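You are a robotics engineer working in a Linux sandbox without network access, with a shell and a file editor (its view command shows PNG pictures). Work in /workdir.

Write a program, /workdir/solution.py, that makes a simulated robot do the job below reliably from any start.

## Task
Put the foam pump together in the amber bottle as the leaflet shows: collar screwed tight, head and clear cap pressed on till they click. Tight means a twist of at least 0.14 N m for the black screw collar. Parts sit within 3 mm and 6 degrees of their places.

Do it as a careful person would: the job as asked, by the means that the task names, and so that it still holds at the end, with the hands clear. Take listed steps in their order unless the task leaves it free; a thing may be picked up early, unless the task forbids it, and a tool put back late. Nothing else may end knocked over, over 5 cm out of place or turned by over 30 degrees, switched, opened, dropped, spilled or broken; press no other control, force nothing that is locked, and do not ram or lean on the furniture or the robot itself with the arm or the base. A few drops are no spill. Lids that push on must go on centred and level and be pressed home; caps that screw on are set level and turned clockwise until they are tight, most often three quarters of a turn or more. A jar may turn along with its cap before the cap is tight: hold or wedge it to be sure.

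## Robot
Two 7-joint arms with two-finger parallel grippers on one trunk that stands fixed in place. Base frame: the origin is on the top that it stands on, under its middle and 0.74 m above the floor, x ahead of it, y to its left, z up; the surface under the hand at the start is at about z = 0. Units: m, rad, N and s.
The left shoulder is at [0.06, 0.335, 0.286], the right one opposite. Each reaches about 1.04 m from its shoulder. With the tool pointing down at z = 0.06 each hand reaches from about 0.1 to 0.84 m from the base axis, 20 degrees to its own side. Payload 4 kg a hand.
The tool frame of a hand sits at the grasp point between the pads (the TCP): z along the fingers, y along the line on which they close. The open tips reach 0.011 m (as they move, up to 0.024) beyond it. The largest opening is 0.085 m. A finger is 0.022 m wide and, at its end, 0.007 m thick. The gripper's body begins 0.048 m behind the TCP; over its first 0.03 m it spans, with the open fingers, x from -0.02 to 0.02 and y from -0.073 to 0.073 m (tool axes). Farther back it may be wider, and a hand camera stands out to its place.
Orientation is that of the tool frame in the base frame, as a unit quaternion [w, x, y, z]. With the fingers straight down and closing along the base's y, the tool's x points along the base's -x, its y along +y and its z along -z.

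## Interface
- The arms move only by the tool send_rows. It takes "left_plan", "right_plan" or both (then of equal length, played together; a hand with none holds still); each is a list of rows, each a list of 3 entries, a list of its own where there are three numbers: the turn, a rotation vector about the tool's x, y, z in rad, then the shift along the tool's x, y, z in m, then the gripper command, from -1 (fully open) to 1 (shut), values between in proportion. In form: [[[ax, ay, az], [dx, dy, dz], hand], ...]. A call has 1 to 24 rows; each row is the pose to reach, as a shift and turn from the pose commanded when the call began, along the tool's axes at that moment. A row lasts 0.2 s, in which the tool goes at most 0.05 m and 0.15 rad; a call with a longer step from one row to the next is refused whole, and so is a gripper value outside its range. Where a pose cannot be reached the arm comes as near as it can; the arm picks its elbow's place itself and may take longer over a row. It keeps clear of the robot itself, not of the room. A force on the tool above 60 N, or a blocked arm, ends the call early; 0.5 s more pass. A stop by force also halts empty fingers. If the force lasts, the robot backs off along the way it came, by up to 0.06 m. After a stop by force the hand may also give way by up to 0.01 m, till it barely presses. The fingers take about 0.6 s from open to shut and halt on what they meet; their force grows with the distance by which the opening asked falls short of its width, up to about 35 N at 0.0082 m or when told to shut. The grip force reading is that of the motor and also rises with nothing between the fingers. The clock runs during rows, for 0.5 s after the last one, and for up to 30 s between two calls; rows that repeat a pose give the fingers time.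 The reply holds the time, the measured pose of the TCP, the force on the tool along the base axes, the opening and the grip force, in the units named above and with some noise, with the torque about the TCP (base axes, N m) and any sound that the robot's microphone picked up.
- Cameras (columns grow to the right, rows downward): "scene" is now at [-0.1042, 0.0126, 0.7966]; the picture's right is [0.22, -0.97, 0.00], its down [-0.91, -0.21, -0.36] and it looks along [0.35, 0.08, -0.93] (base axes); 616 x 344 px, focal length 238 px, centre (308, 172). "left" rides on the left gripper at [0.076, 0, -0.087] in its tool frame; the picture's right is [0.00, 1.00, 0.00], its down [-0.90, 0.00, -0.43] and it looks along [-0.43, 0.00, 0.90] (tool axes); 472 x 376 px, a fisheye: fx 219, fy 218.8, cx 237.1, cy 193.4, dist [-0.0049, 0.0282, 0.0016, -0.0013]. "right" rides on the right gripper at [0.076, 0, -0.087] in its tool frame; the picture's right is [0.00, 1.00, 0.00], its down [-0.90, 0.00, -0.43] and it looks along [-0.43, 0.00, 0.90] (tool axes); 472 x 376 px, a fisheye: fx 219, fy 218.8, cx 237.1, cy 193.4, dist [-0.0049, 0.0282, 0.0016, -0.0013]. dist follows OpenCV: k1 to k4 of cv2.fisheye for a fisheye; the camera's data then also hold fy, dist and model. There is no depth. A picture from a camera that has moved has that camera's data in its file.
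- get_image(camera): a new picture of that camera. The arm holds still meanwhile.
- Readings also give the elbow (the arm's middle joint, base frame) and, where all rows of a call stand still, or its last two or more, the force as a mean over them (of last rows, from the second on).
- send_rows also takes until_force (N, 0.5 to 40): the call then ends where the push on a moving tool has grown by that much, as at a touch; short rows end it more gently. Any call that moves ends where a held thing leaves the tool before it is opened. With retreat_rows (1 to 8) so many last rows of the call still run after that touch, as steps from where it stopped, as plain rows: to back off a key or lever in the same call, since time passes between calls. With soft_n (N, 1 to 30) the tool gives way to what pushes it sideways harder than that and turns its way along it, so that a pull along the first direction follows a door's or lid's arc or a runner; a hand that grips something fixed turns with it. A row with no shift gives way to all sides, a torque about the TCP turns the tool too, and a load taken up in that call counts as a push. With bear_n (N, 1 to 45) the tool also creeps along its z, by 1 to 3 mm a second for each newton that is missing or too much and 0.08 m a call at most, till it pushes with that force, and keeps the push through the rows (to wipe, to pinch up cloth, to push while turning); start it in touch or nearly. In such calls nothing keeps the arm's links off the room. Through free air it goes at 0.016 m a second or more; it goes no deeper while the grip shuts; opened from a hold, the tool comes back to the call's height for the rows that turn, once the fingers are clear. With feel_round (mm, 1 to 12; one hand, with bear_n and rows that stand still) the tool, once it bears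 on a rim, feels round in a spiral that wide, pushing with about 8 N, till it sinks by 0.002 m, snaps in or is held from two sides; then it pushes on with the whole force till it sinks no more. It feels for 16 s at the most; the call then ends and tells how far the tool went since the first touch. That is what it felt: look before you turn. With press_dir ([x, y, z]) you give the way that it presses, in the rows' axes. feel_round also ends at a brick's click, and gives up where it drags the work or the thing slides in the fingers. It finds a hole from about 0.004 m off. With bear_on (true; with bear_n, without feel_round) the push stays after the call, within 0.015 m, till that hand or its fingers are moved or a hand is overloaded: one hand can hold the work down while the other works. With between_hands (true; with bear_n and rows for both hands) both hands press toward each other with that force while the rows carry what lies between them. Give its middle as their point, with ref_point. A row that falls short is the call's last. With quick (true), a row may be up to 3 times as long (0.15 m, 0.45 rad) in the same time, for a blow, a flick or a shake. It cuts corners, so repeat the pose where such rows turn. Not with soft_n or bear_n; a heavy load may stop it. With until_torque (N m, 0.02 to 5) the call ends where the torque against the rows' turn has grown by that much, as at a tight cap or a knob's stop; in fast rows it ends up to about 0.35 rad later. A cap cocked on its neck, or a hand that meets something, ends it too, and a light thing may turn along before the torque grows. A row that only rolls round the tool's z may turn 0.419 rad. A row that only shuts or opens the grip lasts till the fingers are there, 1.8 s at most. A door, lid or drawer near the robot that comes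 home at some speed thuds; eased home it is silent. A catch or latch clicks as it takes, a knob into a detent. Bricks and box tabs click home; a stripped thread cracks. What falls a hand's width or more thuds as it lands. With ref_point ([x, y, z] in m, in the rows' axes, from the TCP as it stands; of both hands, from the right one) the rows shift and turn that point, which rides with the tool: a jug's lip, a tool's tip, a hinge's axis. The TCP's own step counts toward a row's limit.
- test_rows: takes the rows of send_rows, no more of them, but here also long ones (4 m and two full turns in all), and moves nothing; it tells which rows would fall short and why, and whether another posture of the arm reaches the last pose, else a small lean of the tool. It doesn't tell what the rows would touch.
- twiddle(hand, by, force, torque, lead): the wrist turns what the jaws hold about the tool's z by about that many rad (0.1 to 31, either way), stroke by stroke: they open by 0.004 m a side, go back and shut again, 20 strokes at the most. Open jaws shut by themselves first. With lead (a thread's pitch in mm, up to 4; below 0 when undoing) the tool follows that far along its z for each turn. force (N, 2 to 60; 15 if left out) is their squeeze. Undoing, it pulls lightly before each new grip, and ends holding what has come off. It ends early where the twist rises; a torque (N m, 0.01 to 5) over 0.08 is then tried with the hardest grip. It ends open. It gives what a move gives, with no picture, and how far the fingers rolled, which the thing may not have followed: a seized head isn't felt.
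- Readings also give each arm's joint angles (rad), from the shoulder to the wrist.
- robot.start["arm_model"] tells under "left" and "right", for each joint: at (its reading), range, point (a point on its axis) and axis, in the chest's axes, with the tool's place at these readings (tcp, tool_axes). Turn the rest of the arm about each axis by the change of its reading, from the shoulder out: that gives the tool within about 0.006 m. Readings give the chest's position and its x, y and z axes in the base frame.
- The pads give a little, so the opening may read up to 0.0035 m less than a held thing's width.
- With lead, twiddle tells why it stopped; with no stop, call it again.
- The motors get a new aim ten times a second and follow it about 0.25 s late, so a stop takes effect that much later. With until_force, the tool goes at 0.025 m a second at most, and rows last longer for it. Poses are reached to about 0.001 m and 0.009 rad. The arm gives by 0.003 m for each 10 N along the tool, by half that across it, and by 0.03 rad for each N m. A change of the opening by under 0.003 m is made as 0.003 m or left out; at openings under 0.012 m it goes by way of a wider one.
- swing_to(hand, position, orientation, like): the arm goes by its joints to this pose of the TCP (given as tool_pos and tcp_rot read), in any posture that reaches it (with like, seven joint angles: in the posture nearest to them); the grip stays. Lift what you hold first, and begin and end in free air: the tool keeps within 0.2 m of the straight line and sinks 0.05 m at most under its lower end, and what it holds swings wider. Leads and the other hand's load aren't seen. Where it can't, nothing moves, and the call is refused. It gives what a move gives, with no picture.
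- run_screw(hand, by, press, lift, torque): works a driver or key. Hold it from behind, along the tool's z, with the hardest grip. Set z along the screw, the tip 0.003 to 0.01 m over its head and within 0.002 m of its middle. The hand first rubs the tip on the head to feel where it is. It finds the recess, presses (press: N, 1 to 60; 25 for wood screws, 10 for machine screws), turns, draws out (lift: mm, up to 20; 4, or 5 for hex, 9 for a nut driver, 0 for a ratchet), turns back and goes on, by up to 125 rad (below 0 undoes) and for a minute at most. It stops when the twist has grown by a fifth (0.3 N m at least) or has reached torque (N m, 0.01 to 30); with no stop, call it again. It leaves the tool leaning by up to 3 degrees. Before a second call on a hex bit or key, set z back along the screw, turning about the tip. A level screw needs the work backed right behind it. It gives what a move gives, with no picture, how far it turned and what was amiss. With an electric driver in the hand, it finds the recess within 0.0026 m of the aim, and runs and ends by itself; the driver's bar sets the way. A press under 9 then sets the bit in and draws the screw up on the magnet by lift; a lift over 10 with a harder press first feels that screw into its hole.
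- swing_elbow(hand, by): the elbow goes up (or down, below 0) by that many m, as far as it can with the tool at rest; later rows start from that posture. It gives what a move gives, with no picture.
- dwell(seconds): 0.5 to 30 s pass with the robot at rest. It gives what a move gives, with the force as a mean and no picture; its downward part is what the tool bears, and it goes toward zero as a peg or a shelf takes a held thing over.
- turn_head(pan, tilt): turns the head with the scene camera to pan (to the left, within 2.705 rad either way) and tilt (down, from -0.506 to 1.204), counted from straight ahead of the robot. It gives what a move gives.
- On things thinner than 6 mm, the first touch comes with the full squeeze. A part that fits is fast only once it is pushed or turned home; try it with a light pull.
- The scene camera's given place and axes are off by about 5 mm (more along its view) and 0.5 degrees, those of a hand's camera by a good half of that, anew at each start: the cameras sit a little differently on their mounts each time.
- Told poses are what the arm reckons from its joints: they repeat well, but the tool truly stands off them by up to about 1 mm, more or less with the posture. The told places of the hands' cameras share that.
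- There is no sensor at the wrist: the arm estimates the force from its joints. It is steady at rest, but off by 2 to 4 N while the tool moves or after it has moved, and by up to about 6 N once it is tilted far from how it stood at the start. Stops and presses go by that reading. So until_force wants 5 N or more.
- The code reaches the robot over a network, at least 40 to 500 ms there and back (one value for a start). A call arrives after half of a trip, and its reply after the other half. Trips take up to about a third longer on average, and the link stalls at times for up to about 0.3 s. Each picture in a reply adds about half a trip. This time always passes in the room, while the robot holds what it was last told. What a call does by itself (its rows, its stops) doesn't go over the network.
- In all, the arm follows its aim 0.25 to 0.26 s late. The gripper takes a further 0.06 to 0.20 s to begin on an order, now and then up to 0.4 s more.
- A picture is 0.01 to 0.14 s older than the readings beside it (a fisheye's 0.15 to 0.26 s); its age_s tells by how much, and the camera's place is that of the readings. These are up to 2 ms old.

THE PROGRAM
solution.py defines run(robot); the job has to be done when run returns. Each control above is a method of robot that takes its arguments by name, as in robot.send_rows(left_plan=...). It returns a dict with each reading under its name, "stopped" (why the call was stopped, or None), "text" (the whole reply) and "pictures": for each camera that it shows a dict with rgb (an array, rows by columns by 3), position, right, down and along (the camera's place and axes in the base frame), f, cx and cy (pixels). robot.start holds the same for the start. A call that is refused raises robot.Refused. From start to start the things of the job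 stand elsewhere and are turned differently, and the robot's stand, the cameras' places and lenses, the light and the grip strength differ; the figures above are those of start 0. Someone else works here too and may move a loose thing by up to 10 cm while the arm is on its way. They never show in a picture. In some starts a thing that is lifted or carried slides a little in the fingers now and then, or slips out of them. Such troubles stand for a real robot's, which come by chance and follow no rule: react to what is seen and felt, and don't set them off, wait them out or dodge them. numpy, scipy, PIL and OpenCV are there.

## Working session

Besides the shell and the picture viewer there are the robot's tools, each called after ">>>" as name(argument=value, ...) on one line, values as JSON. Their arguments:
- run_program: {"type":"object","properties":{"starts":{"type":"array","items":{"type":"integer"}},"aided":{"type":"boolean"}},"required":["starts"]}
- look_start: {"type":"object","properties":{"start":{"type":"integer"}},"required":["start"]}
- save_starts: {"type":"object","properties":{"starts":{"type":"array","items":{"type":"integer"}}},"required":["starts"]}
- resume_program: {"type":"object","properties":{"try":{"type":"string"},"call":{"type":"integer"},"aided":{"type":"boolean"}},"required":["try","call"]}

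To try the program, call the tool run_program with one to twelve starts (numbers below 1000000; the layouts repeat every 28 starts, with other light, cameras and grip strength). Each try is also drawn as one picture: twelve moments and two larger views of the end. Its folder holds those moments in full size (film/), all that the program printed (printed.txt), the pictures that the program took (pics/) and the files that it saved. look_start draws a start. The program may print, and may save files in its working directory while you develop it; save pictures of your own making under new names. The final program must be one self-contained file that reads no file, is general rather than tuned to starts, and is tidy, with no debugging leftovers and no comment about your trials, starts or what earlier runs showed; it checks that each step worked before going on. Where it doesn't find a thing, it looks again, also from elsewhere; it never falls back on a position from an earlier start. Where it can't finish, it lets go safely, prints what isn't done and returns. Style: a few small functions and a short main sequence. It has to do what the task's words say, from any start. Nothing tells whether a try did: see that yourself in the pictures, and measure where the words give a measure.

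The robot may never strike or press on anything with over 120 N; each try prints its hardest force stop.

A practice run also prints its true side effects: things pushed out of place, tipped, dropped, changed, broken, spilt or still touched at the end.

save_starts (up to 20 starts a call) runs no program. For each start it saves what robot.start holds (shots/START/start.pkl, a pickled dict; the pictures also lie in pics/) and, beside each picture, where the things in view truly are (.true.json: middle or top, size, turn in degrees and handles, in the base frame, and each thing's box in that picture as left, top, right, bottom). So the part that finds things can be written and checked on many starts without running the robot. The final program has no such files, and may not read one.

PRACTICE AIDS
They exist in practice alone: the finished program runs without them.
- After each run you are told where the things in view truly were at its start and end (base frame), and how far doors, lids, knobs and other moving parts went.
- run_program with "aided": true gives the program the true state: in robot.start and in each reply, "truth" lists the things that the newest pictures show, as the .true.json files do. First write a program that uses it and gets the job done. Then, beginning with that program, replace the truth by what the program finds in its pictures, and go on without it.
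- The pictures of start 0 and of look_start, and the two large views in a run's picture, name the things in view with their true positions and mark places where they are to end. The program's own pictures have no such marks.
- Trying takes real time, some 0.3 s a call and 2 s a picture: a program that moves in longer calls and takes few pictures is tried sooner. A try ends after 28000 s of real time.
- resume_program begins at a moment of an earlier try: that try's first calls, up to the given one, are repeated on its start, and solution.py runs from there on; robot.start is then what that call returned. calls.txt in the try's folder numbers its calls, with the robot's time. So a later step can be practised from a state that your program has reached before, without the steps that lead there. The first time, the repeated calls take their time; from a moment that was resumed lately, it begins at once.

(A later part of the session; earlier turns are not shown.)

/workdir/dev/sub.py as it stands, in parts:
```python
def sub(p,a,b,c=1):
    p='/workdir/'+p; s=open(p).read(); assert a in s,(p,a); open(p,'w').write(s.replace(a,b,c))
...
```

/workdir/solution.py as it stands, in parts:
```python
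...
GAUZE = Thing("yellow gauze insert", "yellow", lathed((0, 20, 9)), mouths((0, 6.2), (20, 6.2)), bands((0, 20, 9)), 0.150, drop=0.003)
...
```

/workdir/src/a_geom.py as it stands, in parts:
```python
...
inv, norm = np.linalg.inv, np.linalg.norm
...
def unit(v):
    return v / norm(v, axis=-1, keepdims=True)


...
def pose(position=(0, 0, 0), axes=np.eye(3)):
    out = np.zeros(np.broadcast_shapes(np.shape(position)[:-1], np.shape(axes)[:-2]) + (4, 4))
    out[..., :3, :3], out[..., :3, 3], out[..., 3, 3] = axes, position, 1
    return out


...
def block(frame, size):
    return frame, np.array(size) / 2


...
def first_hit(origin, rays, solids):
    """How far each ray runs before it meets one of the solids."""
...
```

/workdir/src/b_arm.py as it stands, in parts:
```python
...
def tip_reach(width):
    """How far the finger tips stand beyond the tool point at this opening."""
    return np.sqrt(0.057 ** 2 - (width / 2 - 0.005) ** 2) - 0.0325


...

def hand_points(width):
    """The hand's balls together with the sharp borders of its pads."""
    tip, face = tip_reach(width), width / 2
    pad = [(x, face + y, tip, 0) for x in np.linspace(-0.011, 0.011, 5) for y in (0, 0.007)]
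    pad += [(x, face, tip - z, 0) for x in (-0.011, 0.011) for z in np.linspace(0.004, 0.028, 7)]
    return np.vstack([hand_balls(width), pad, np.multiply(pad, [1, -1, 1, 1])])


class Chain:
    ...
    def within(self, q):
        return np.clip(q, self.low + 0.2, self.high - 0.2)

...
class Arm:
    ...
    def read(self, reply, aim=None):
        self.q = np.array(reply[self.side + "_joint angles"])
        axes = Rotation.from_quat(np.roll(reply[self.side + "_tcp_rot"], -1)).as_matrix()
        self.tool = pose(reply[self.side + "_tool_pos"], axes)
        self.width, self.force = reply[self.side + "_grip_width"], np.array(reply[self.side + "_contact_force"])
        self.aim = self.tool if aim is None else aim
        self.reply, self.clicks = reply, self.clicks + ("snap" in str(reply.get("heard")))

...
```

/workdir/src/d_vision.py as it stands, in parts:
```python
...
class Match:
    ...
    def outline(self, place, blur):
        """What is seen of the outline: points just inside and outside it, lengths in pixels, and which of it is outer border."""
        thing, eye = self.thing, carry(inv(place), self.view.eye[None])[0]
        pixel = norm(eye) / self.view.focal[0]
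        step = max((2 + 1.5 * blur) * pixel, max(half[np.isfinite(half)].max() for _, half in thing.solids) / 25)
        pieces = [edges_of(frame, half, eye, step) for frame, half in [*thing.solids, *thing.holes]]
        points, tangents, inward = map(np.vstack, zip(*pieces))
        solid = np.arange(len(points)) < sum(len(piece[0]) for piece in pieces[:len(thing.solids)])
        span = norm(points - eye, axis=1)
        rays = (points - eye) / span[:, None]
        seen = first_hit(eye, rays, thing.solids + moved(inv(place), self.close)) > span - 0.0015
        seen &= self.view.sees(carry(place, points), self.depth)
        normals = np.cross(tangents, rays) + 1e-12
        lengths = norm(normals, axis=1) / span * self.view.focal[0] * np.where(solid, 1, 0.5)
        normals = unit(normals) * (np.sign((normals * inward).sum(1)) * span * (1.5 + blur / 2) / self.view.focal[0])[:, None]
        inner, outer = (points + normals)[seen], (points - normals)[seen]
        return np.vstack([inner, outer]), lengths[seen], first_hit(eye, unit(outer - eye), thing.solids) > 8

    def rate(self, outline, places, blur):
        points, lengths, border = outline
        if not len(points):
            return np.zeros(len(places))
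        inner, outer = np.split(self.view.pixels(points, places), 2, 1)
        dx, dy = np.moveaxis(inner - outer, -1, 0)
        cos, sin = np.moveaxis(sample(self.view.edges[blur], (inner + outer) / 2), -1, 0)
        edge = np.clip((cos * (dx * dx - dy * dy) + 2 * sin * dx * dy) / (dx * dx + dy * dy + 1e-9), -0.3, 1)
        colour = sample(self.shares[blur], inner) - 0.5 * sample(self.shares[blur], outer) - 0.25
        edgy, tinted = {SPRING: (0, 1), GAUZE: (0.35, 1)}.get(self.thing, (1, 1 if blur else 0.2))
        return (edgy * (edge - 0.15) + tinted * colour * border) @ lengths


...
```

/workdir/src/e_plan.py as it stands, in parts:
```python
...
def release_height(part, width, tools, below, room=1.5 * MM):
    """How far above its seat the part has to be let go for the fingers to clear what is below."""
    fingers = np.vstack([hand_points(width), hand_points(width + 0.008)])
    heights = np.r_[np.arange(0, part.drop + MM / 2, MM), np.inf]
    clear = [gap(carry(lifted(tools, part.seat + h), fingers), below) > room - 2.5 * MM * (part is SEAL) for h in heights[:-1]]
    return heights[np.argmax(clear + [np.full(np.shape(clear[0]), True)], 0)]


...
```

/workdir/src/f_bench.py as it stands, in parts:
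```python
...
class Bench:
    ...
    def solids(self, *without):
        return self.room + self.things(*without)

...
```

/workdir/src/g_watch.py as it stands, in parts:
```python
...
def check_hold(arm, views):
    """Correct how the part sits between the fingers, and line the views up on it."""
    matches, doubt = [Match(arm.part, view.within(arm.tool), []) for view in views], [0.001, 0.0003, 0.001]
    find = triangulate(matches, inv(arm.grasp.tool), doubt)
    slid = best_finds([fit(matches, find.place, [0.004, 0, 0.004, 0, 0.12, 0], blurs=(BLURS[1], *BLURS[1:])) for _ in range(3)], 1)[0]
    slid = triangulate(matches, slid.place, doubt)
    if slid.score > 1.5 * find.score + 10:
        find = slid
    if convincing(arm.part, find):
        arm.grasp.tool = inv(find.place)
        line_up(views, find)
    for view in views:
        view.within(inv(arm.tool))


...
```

View /tmp/m.png

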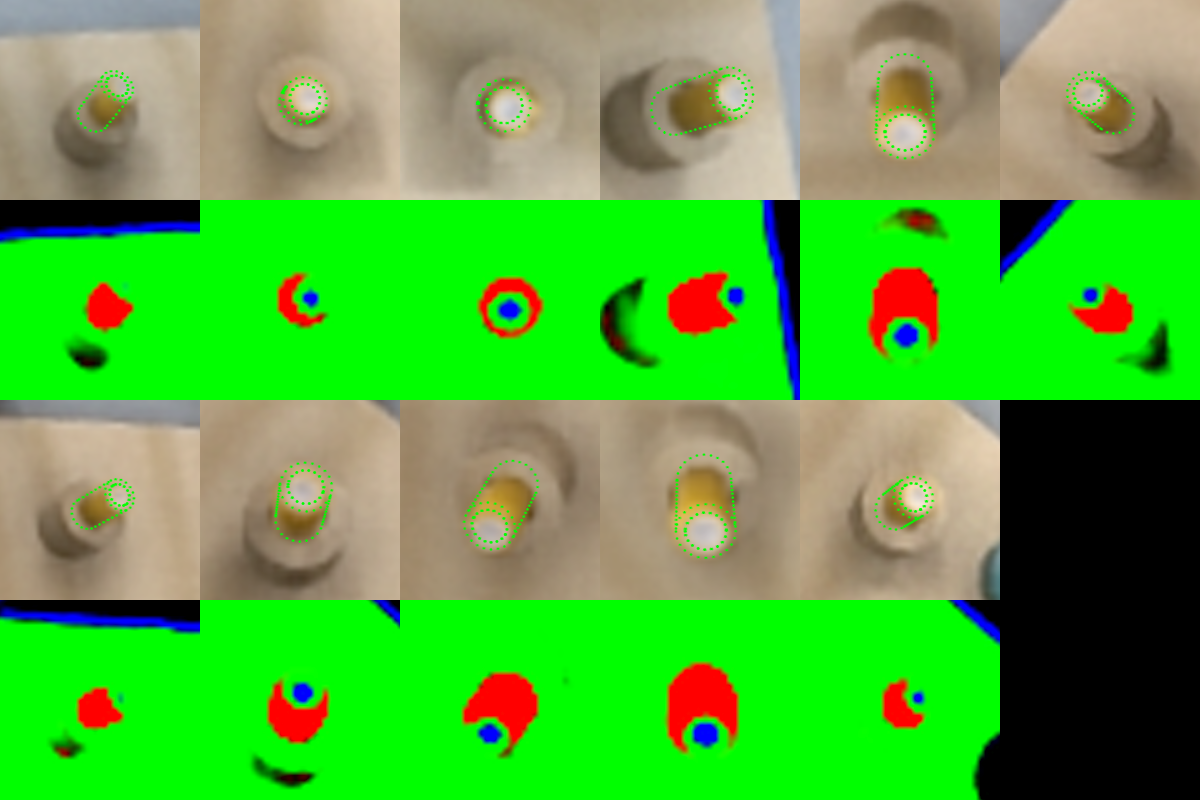

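```bash
cd /workdir && python3 - <<'E'
exec(open('dev/sub.py').read())
sub('src/d_vision.py', """        inner, outer = (points + normals)[seen], (points - normals)[seen]
        return np.vstack([inner, outer]), lengths[seen], first_hit(eye, unit(outer - eye), thing.solids) > 8
""", """        sides = np.array([points + normals, points - normals])[:, seen]
        inner, outer = (self.coloured(eye, unit(side - eye)) for side in sides)
        return np.vstack(np.where((outer > inner)[:, None], sides[::-1], sides)), lengths[seen], inner != outer

    def coloured(self, eye, rays):
        \"\"\"Which rays meet the thing where it has its colour: the gauze has pale ends.\"\"\"
        span = first_hit(eye, rays, self.thing.solids)
        return (span < 8) & (norm((eye + span[:, None] * rays)[:, :2], axis=1) >= 0.98 * GAUZE.solids[0][1][0] * (self.thing is GAUZE))
""")
sub('src/d_vision.py', "points just inside and outside it, lengths in pixels, and which of it is outer border.", "points just inside and outside it, lengths in pixels, and where the thing's colour ends.")
sub('src/d_vision.py', "GAUZE: (0.35, 1)}", "GAUZE: (0.5, 1)}")
sub('src/b_arm.py', "def hand_points(width):", '''def fingers(width):
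    """The finger ends as blocks."""
    return [block(pose([0, side * (width + thick) / 2, tip_reach(width) - back - 0.0185]), [0.022, thick, 0.037])
            for side in (-1, 1) for thick, back in ((0.007, 0), (0.014, 0.006))]


def hand_points(width):''')
sub('src/g_watch.py', "view.within(arm.tool), []) for view in views]", "view.within(arm.tool), [], fingers(arm.width)) for view in views]")
sub('src/e_plan.py', "    fingers = np.vstack([hand_points(width), hand_points(width + 0.008)])", "    hand = np.vstack([hand_points(width), hand_points(width + 0.008)])")
sub('src/e_plan.py', "part.seat + h), fingers)", "part.seat + h), hand)")
E
export OMP_NUM_THREADS=1; python3 /tmp/t10.py 051_start24 051_start4 > /tmp/a.txt & python3 /tmp/t10.py 051_start19 051_start2 > /tmp/b.txt; wait; cat /tmp/a.txt /tmp/b.txt | grep " rel \|gauze"; cat dev/vis.py | head -40; sed -n 1,30p dev/tparts.py
```

```text
051_start24 seal rel [0.1 -0.2] [-0.4 0.6 -0.8] tilt 0/0 139/491 124/458 244/787
051_start24 barrel rel [-0.6 -0.3] [0.8 -0.0 -0.1] tilt 0/0 239/1046 245/1048 394/995
051_start24 spring rel [0.0 0.7] [0.2 -0.1 0.7] tilt 0/1 60/169 62/167 369/1396
051_start24 piston rel [-0.5 0.7] [0.0 0.3 -0.5] tilt 0/0 109/402 107/398 336/1392
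051_start24 collar rel [-0.4 1.5] [0.2 -0.7 -1.0] tilt 0/0 267/1200 289/1194 274/1310
051_start24 gauze rel [-0.2 0.1] [-0.6 -0.6 1.5] tilt 0/1 36/92 43/107 398/1453
   fitted gauze q0.28/153 [1.1 -0.2 1.4] tilt 1/0 [0.4 -0.5 -0.5] tilt 0/0
   fitted gauze q0.30/303 [0.9 -0.6 0.3] tilt 1/0 [0.4 -0.6 -0.5] tilt 0/0
   spot gauze q0.26/225 [-0.9 0.2 -0.0] tilt 0/0
   spot gauze q0.21/124 [-1.1 0.6 -0.0] tilt 0/0
051_start4 seal rel [-1.1 0.3] [-0.1 0.5 0.7] tilt 0/0 120/357 115/324 257/778
   spot gauze q0.26/282 [1.5 0.1 -0.0] tilt 0/0
051_start19 seal rel [0.3 -0.6] [0.4 0.8 -0.2] tilt 0/1 172/486 174/490 245/783
051_start19 barrel rel [0.2 -0.6] [-0.0 -0.0 -0.7] tilt 0/0 255/979 258/978 351/967
051_start19 spring rel [-1.3 -0.1] [0.8 0.4 1.4] tilt 0/1 81/198 79/196 317/1370
051_start19 piston rel [-0.6 -0.2] [1.0 -0.6 -0.2] tilt 0/1 170/451 173/456 352/1678
051_start19 collar rel [0.2 -1.3] [0.4 0.9 0.5] tilt 0/0 264/1140 273/1132 318/1305
051_start19 gauze rel [-0.8 -0.1] [1.1 0.1 0.3] tilt 0/2 44/105 44/113 405/1482
   fitted gauze q0.26/154 [-0.7 0.7 0.3] tilt 3/0 [-0.2 1.1 -0.5] tilt 0/0
   spot gauze q0.26/275 [1.2 -0.0 0.0] tilt 0/0
   spot gauze q0.29/129 [1.1 -0.1 -0.0] tilt 0/0
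051_start2 seal rel [0.4 -0.5] [0.3 0.5 -1.3] tilt 0/1 153/441 155/440 279/797
051_start2 barrel rel [-0.6 1.4] [0.0 0.3 -0.1] tilt 0/1 192/1190 210/1217 175/512
   spot gauze q0.28/238 [-0.3 0.5 -0.0] tilt 0/0
import sys, pickle, time, json, glob
sys.path.insert(0,'/workdir/dev')
from ds import dataset
from truth import truth as start_truth
exec(''.join(open(f).read() for f in sorted(glob.glob('/workdir/src/[a-f]_*.py')))+open('/workdir/dev/aid.py').read())
np.set_printoptions(precision=3,suppress=True,linewidth=170)
class R: pass
class Case:
    def __init__(s,n):
        s.n=n; s.d=dataset(n); s.log=s.d['log']; r=R(); r.start=s.d['start']; s.bench=Bench(r); s.arms=s.bench.arms
        if n in (5,19): s.log=s.log[:19 if n==5 else 20]
        s.truth={}
        for e in s.log:
            for t in e['truth']:
                if t['centre'][2]<.5 and t['name'] in NAMES: s.truth.setdefault(NAMES[t['name']],t)
        s.true={k:true_pose(t) for k,t in s.truth.items()}
        if BOARD not in s.true:
            p=s.true[SEAL]; s.true[BOARD]=pose((p@[0.105,0.04,0,1])[:3]*[1,1,0],p[:3,:3])
        B=abs(s.true[BOARD][1,0])<.9; s.table=block(turn(Z, np.pi / 4) @ pose([0.126, -0.211, 0]) if B else pose([0.336, 0.2, 0]), [0.8, 1.22, 1])
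    def pose_arms(s,i):
        e=s.log[i]
        for a,q,t,w in zip(s.arms,e['q'],e['tool'],e['width']): a.q,a.tool,a.width=q,t,w
    def balls(s,i):
        s.pose_arms(i); return np.vstack([a.balls() for a in s.arms])
    def tagged(s,*tags): return [i for i,e in enumerate(s.log) if e['tag'] in tags]
    def view(s,i,error=np.eye(4),balls=True):
        b=s.balls(i); return View(s.log[i]['pic'],b if balls else b[:0],error)
def overlay(rgb,view,items,centre=None,half=60,scale=4,others=[]):
    rgb=np.asarray(rgb)
    if centre is None: x0,y0,w,h=0,0,rgb.shape[1],rgb.shape[0]
    else:
        u=view.pixels(np.array([centre]))[0]; x0,y0,w,h=int(u[0])-half,int(u[1])-half,2*half,2*half
    M=np.array([[scale,0,-x0*scale],[0,scale,-y0*scale]],float)
    im=cv2.warpAffine(np.ascontiguousarray(rgb[:,:,::-1]),M,(int(w*scale),int(h*scale)),flags=cv2.INTER_CUBIC)
    im=(255*(im/255.)**.8).astype(np.uint8)
    for k,(thing,place) in enumerate(items):
        m=Match(thing,view,others); pts,_,_=m.outline(place,0.)
        if not len(pts): continue
        a,b=np.split(view.pixels(pts,place),2); 
        for u in ((a+b)/2-[x0,y0])*scale: cv2.circle(im,(int(u[0]*16),int(u[1]*16)),12,[(0,255,0),(255,0,255),(0,255,255)][k%3],-1,cv2.LINE_AA,4)
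exec(open('/workdir/dev/vis.py').read())
def centre_of(th,P): return (P@[0.0035*(th is HEAD),0,th.height/2,1])[:3]
def err(c,th,f):
    t=c.truth.get(th)
    if not t: return '%s ?'%th.name
    d=(centre_of(th,f.place)-t['centre'])*1000; tilt=np.degrees(np.arccos(np.clip(f.place[2,2],-1,1)))
    return '%s %s%4.1f %4.1f %4.1f %3.0f q%.2f'%(th.name.split()[-1][:4],'!!' if norm(d)>4 or abs(tilt-t['tilt'])>8 else '',*d,tilt-t['tilt'],f.quality)
if __name__=='__main__':
  for n in map(int,sys.argv[1:]):
    c=Case(n); t0=time.time(); E={s:pad_error(c,s) for s in ('left','right')}
    views=[c.view(i,E[c.log[i]['cam']]) for i in c.tagged('survey')]; s=f'{n:2d}'
    others=MAST[:3]+ARM_BASES+moved(c.true[LEAFLET],EASEL); places={}
    ms=[Match(BOARD,v,others) for v in views]; start=nudge(np.array([.01,-.008,0,0,0,.02]),c.true[BOARD][:3,3])@c.true[BOARD]
    fs=[fit(ms,start@turn(Z,a),freedom(BOARD,.008,.02),blurs=(3,3,1.2,0)) for a in (0,np.pi)]; s+=' board %.0f/%.0f'%(fs[0].score,fs[1].score)
    board=max(fs,key=lambda f:f.score).place; places[BOARD]=board
    ground=moved(c.table[0],TOP.solids)+moved(board,BOARD.solids); others+=moved(board,BOARD.solids)
    for th in (BOTTLE,COLLAR,PISTON,BARREL,HEAD,CAP):
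        ms=[Match(th,v,others) for v in views]
        f=search(ms,board[:3,3],.33,ground,tumbled=th not in (CAP,COLLAR,BOTTLE),count=4)
        if th in STATIONS:
            g=fit(ms,board@pose(MM*np.array(STATIONS[th])),[.001,.001,0,.01,.01,0],blurs=BLURS[1:])
            if g.score>f.score: f=g
        s+=' | '+err(c,th,f); others+=moved(f.place,th.solids); places[th]=f.place
    pickle.dump(({k.name:v for k,v in places.items()},E),open(f'/tmp/found{n}.pkl','wb'))
    print(s,round(time.time()-t0),flush=True)
```

```bash
cd /workdir && wc -l src/* && ls dev runs | head -150
```

```text
  136 src/a_geom.py
  230 src/b_arm.py
  100 src/c_parts.py
  297 src/d_vision.py
   81 src/e_plan.py
  234 src/f_bench.py
  209 src/g_watch.py
  230 src/h_task.py
 1517 total
dev:
aid.py
aid0.py
base0.py
build.sh
calib.py
calib0.pkl
calib1.pkl
cam.py
draw.py
ds.py
exp1.py
exp10.py
exp11.py
exp12.py
exp13.py
exp14.py
exp15.py
exp2.py
exp3.py
exp4.py
exp5.py
exp6.py
exp7.py
exp8.py
exp9.py
holdtest.py
hook.py
kin0.py
mock0.py
mont.py
par.sh
plan0.py
plantest.py
rep.py
show.sh
sub.py
t.py
t2.py
t24.pkl
t3.py
tdims.py
tparts.py
truth.py
tscene.py
util0.py
vis.py

runs:
003_start5
004_start0
005_start0
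006_start24
007_start24
008_start24
009_start24
010_start24
011_start24
012_start24
013_start24
014_start24
015_start24
016_start24
017_start24
018_start24
019_start24
020_start24
021_start24
022_start24
023_start24
024_start24
025_start24
026_start24
027_start10
027_start19
027_start26
027_start4
028_start24
029_start24
030_start1
030_start13
030_start21
030_start27
031_start24
032_start24
033_start24
034_start19
034_start26
035_start0
035_start26
036_start0
036_start3
037_start24
038_start24
039_start24
040_start0
040_start4
041_start1
041_start11
041_start13
041_start2
041_start3
041_start6
041_start7
041_start8
042_start10
042_start12
042_start14
042_start15
042_start16
042_start17
042_start18
042_start5
042_start9
043_start19
043_start20
043_start21
043_start22
043_start23
043_start24
043_start25
043_start26
043_start27
043_start5
044_start19
044_start24
045_start19
045_start24
046_start19
046_start24
047_start19
047_start24
048_start19
048_start24
049_start19
049_start24
050_start19
050_start24
050_start4
051_start19
051_start2
051_start24
051_start4
052_start24
052_start4
053_start24
053_start4
054_start19
```

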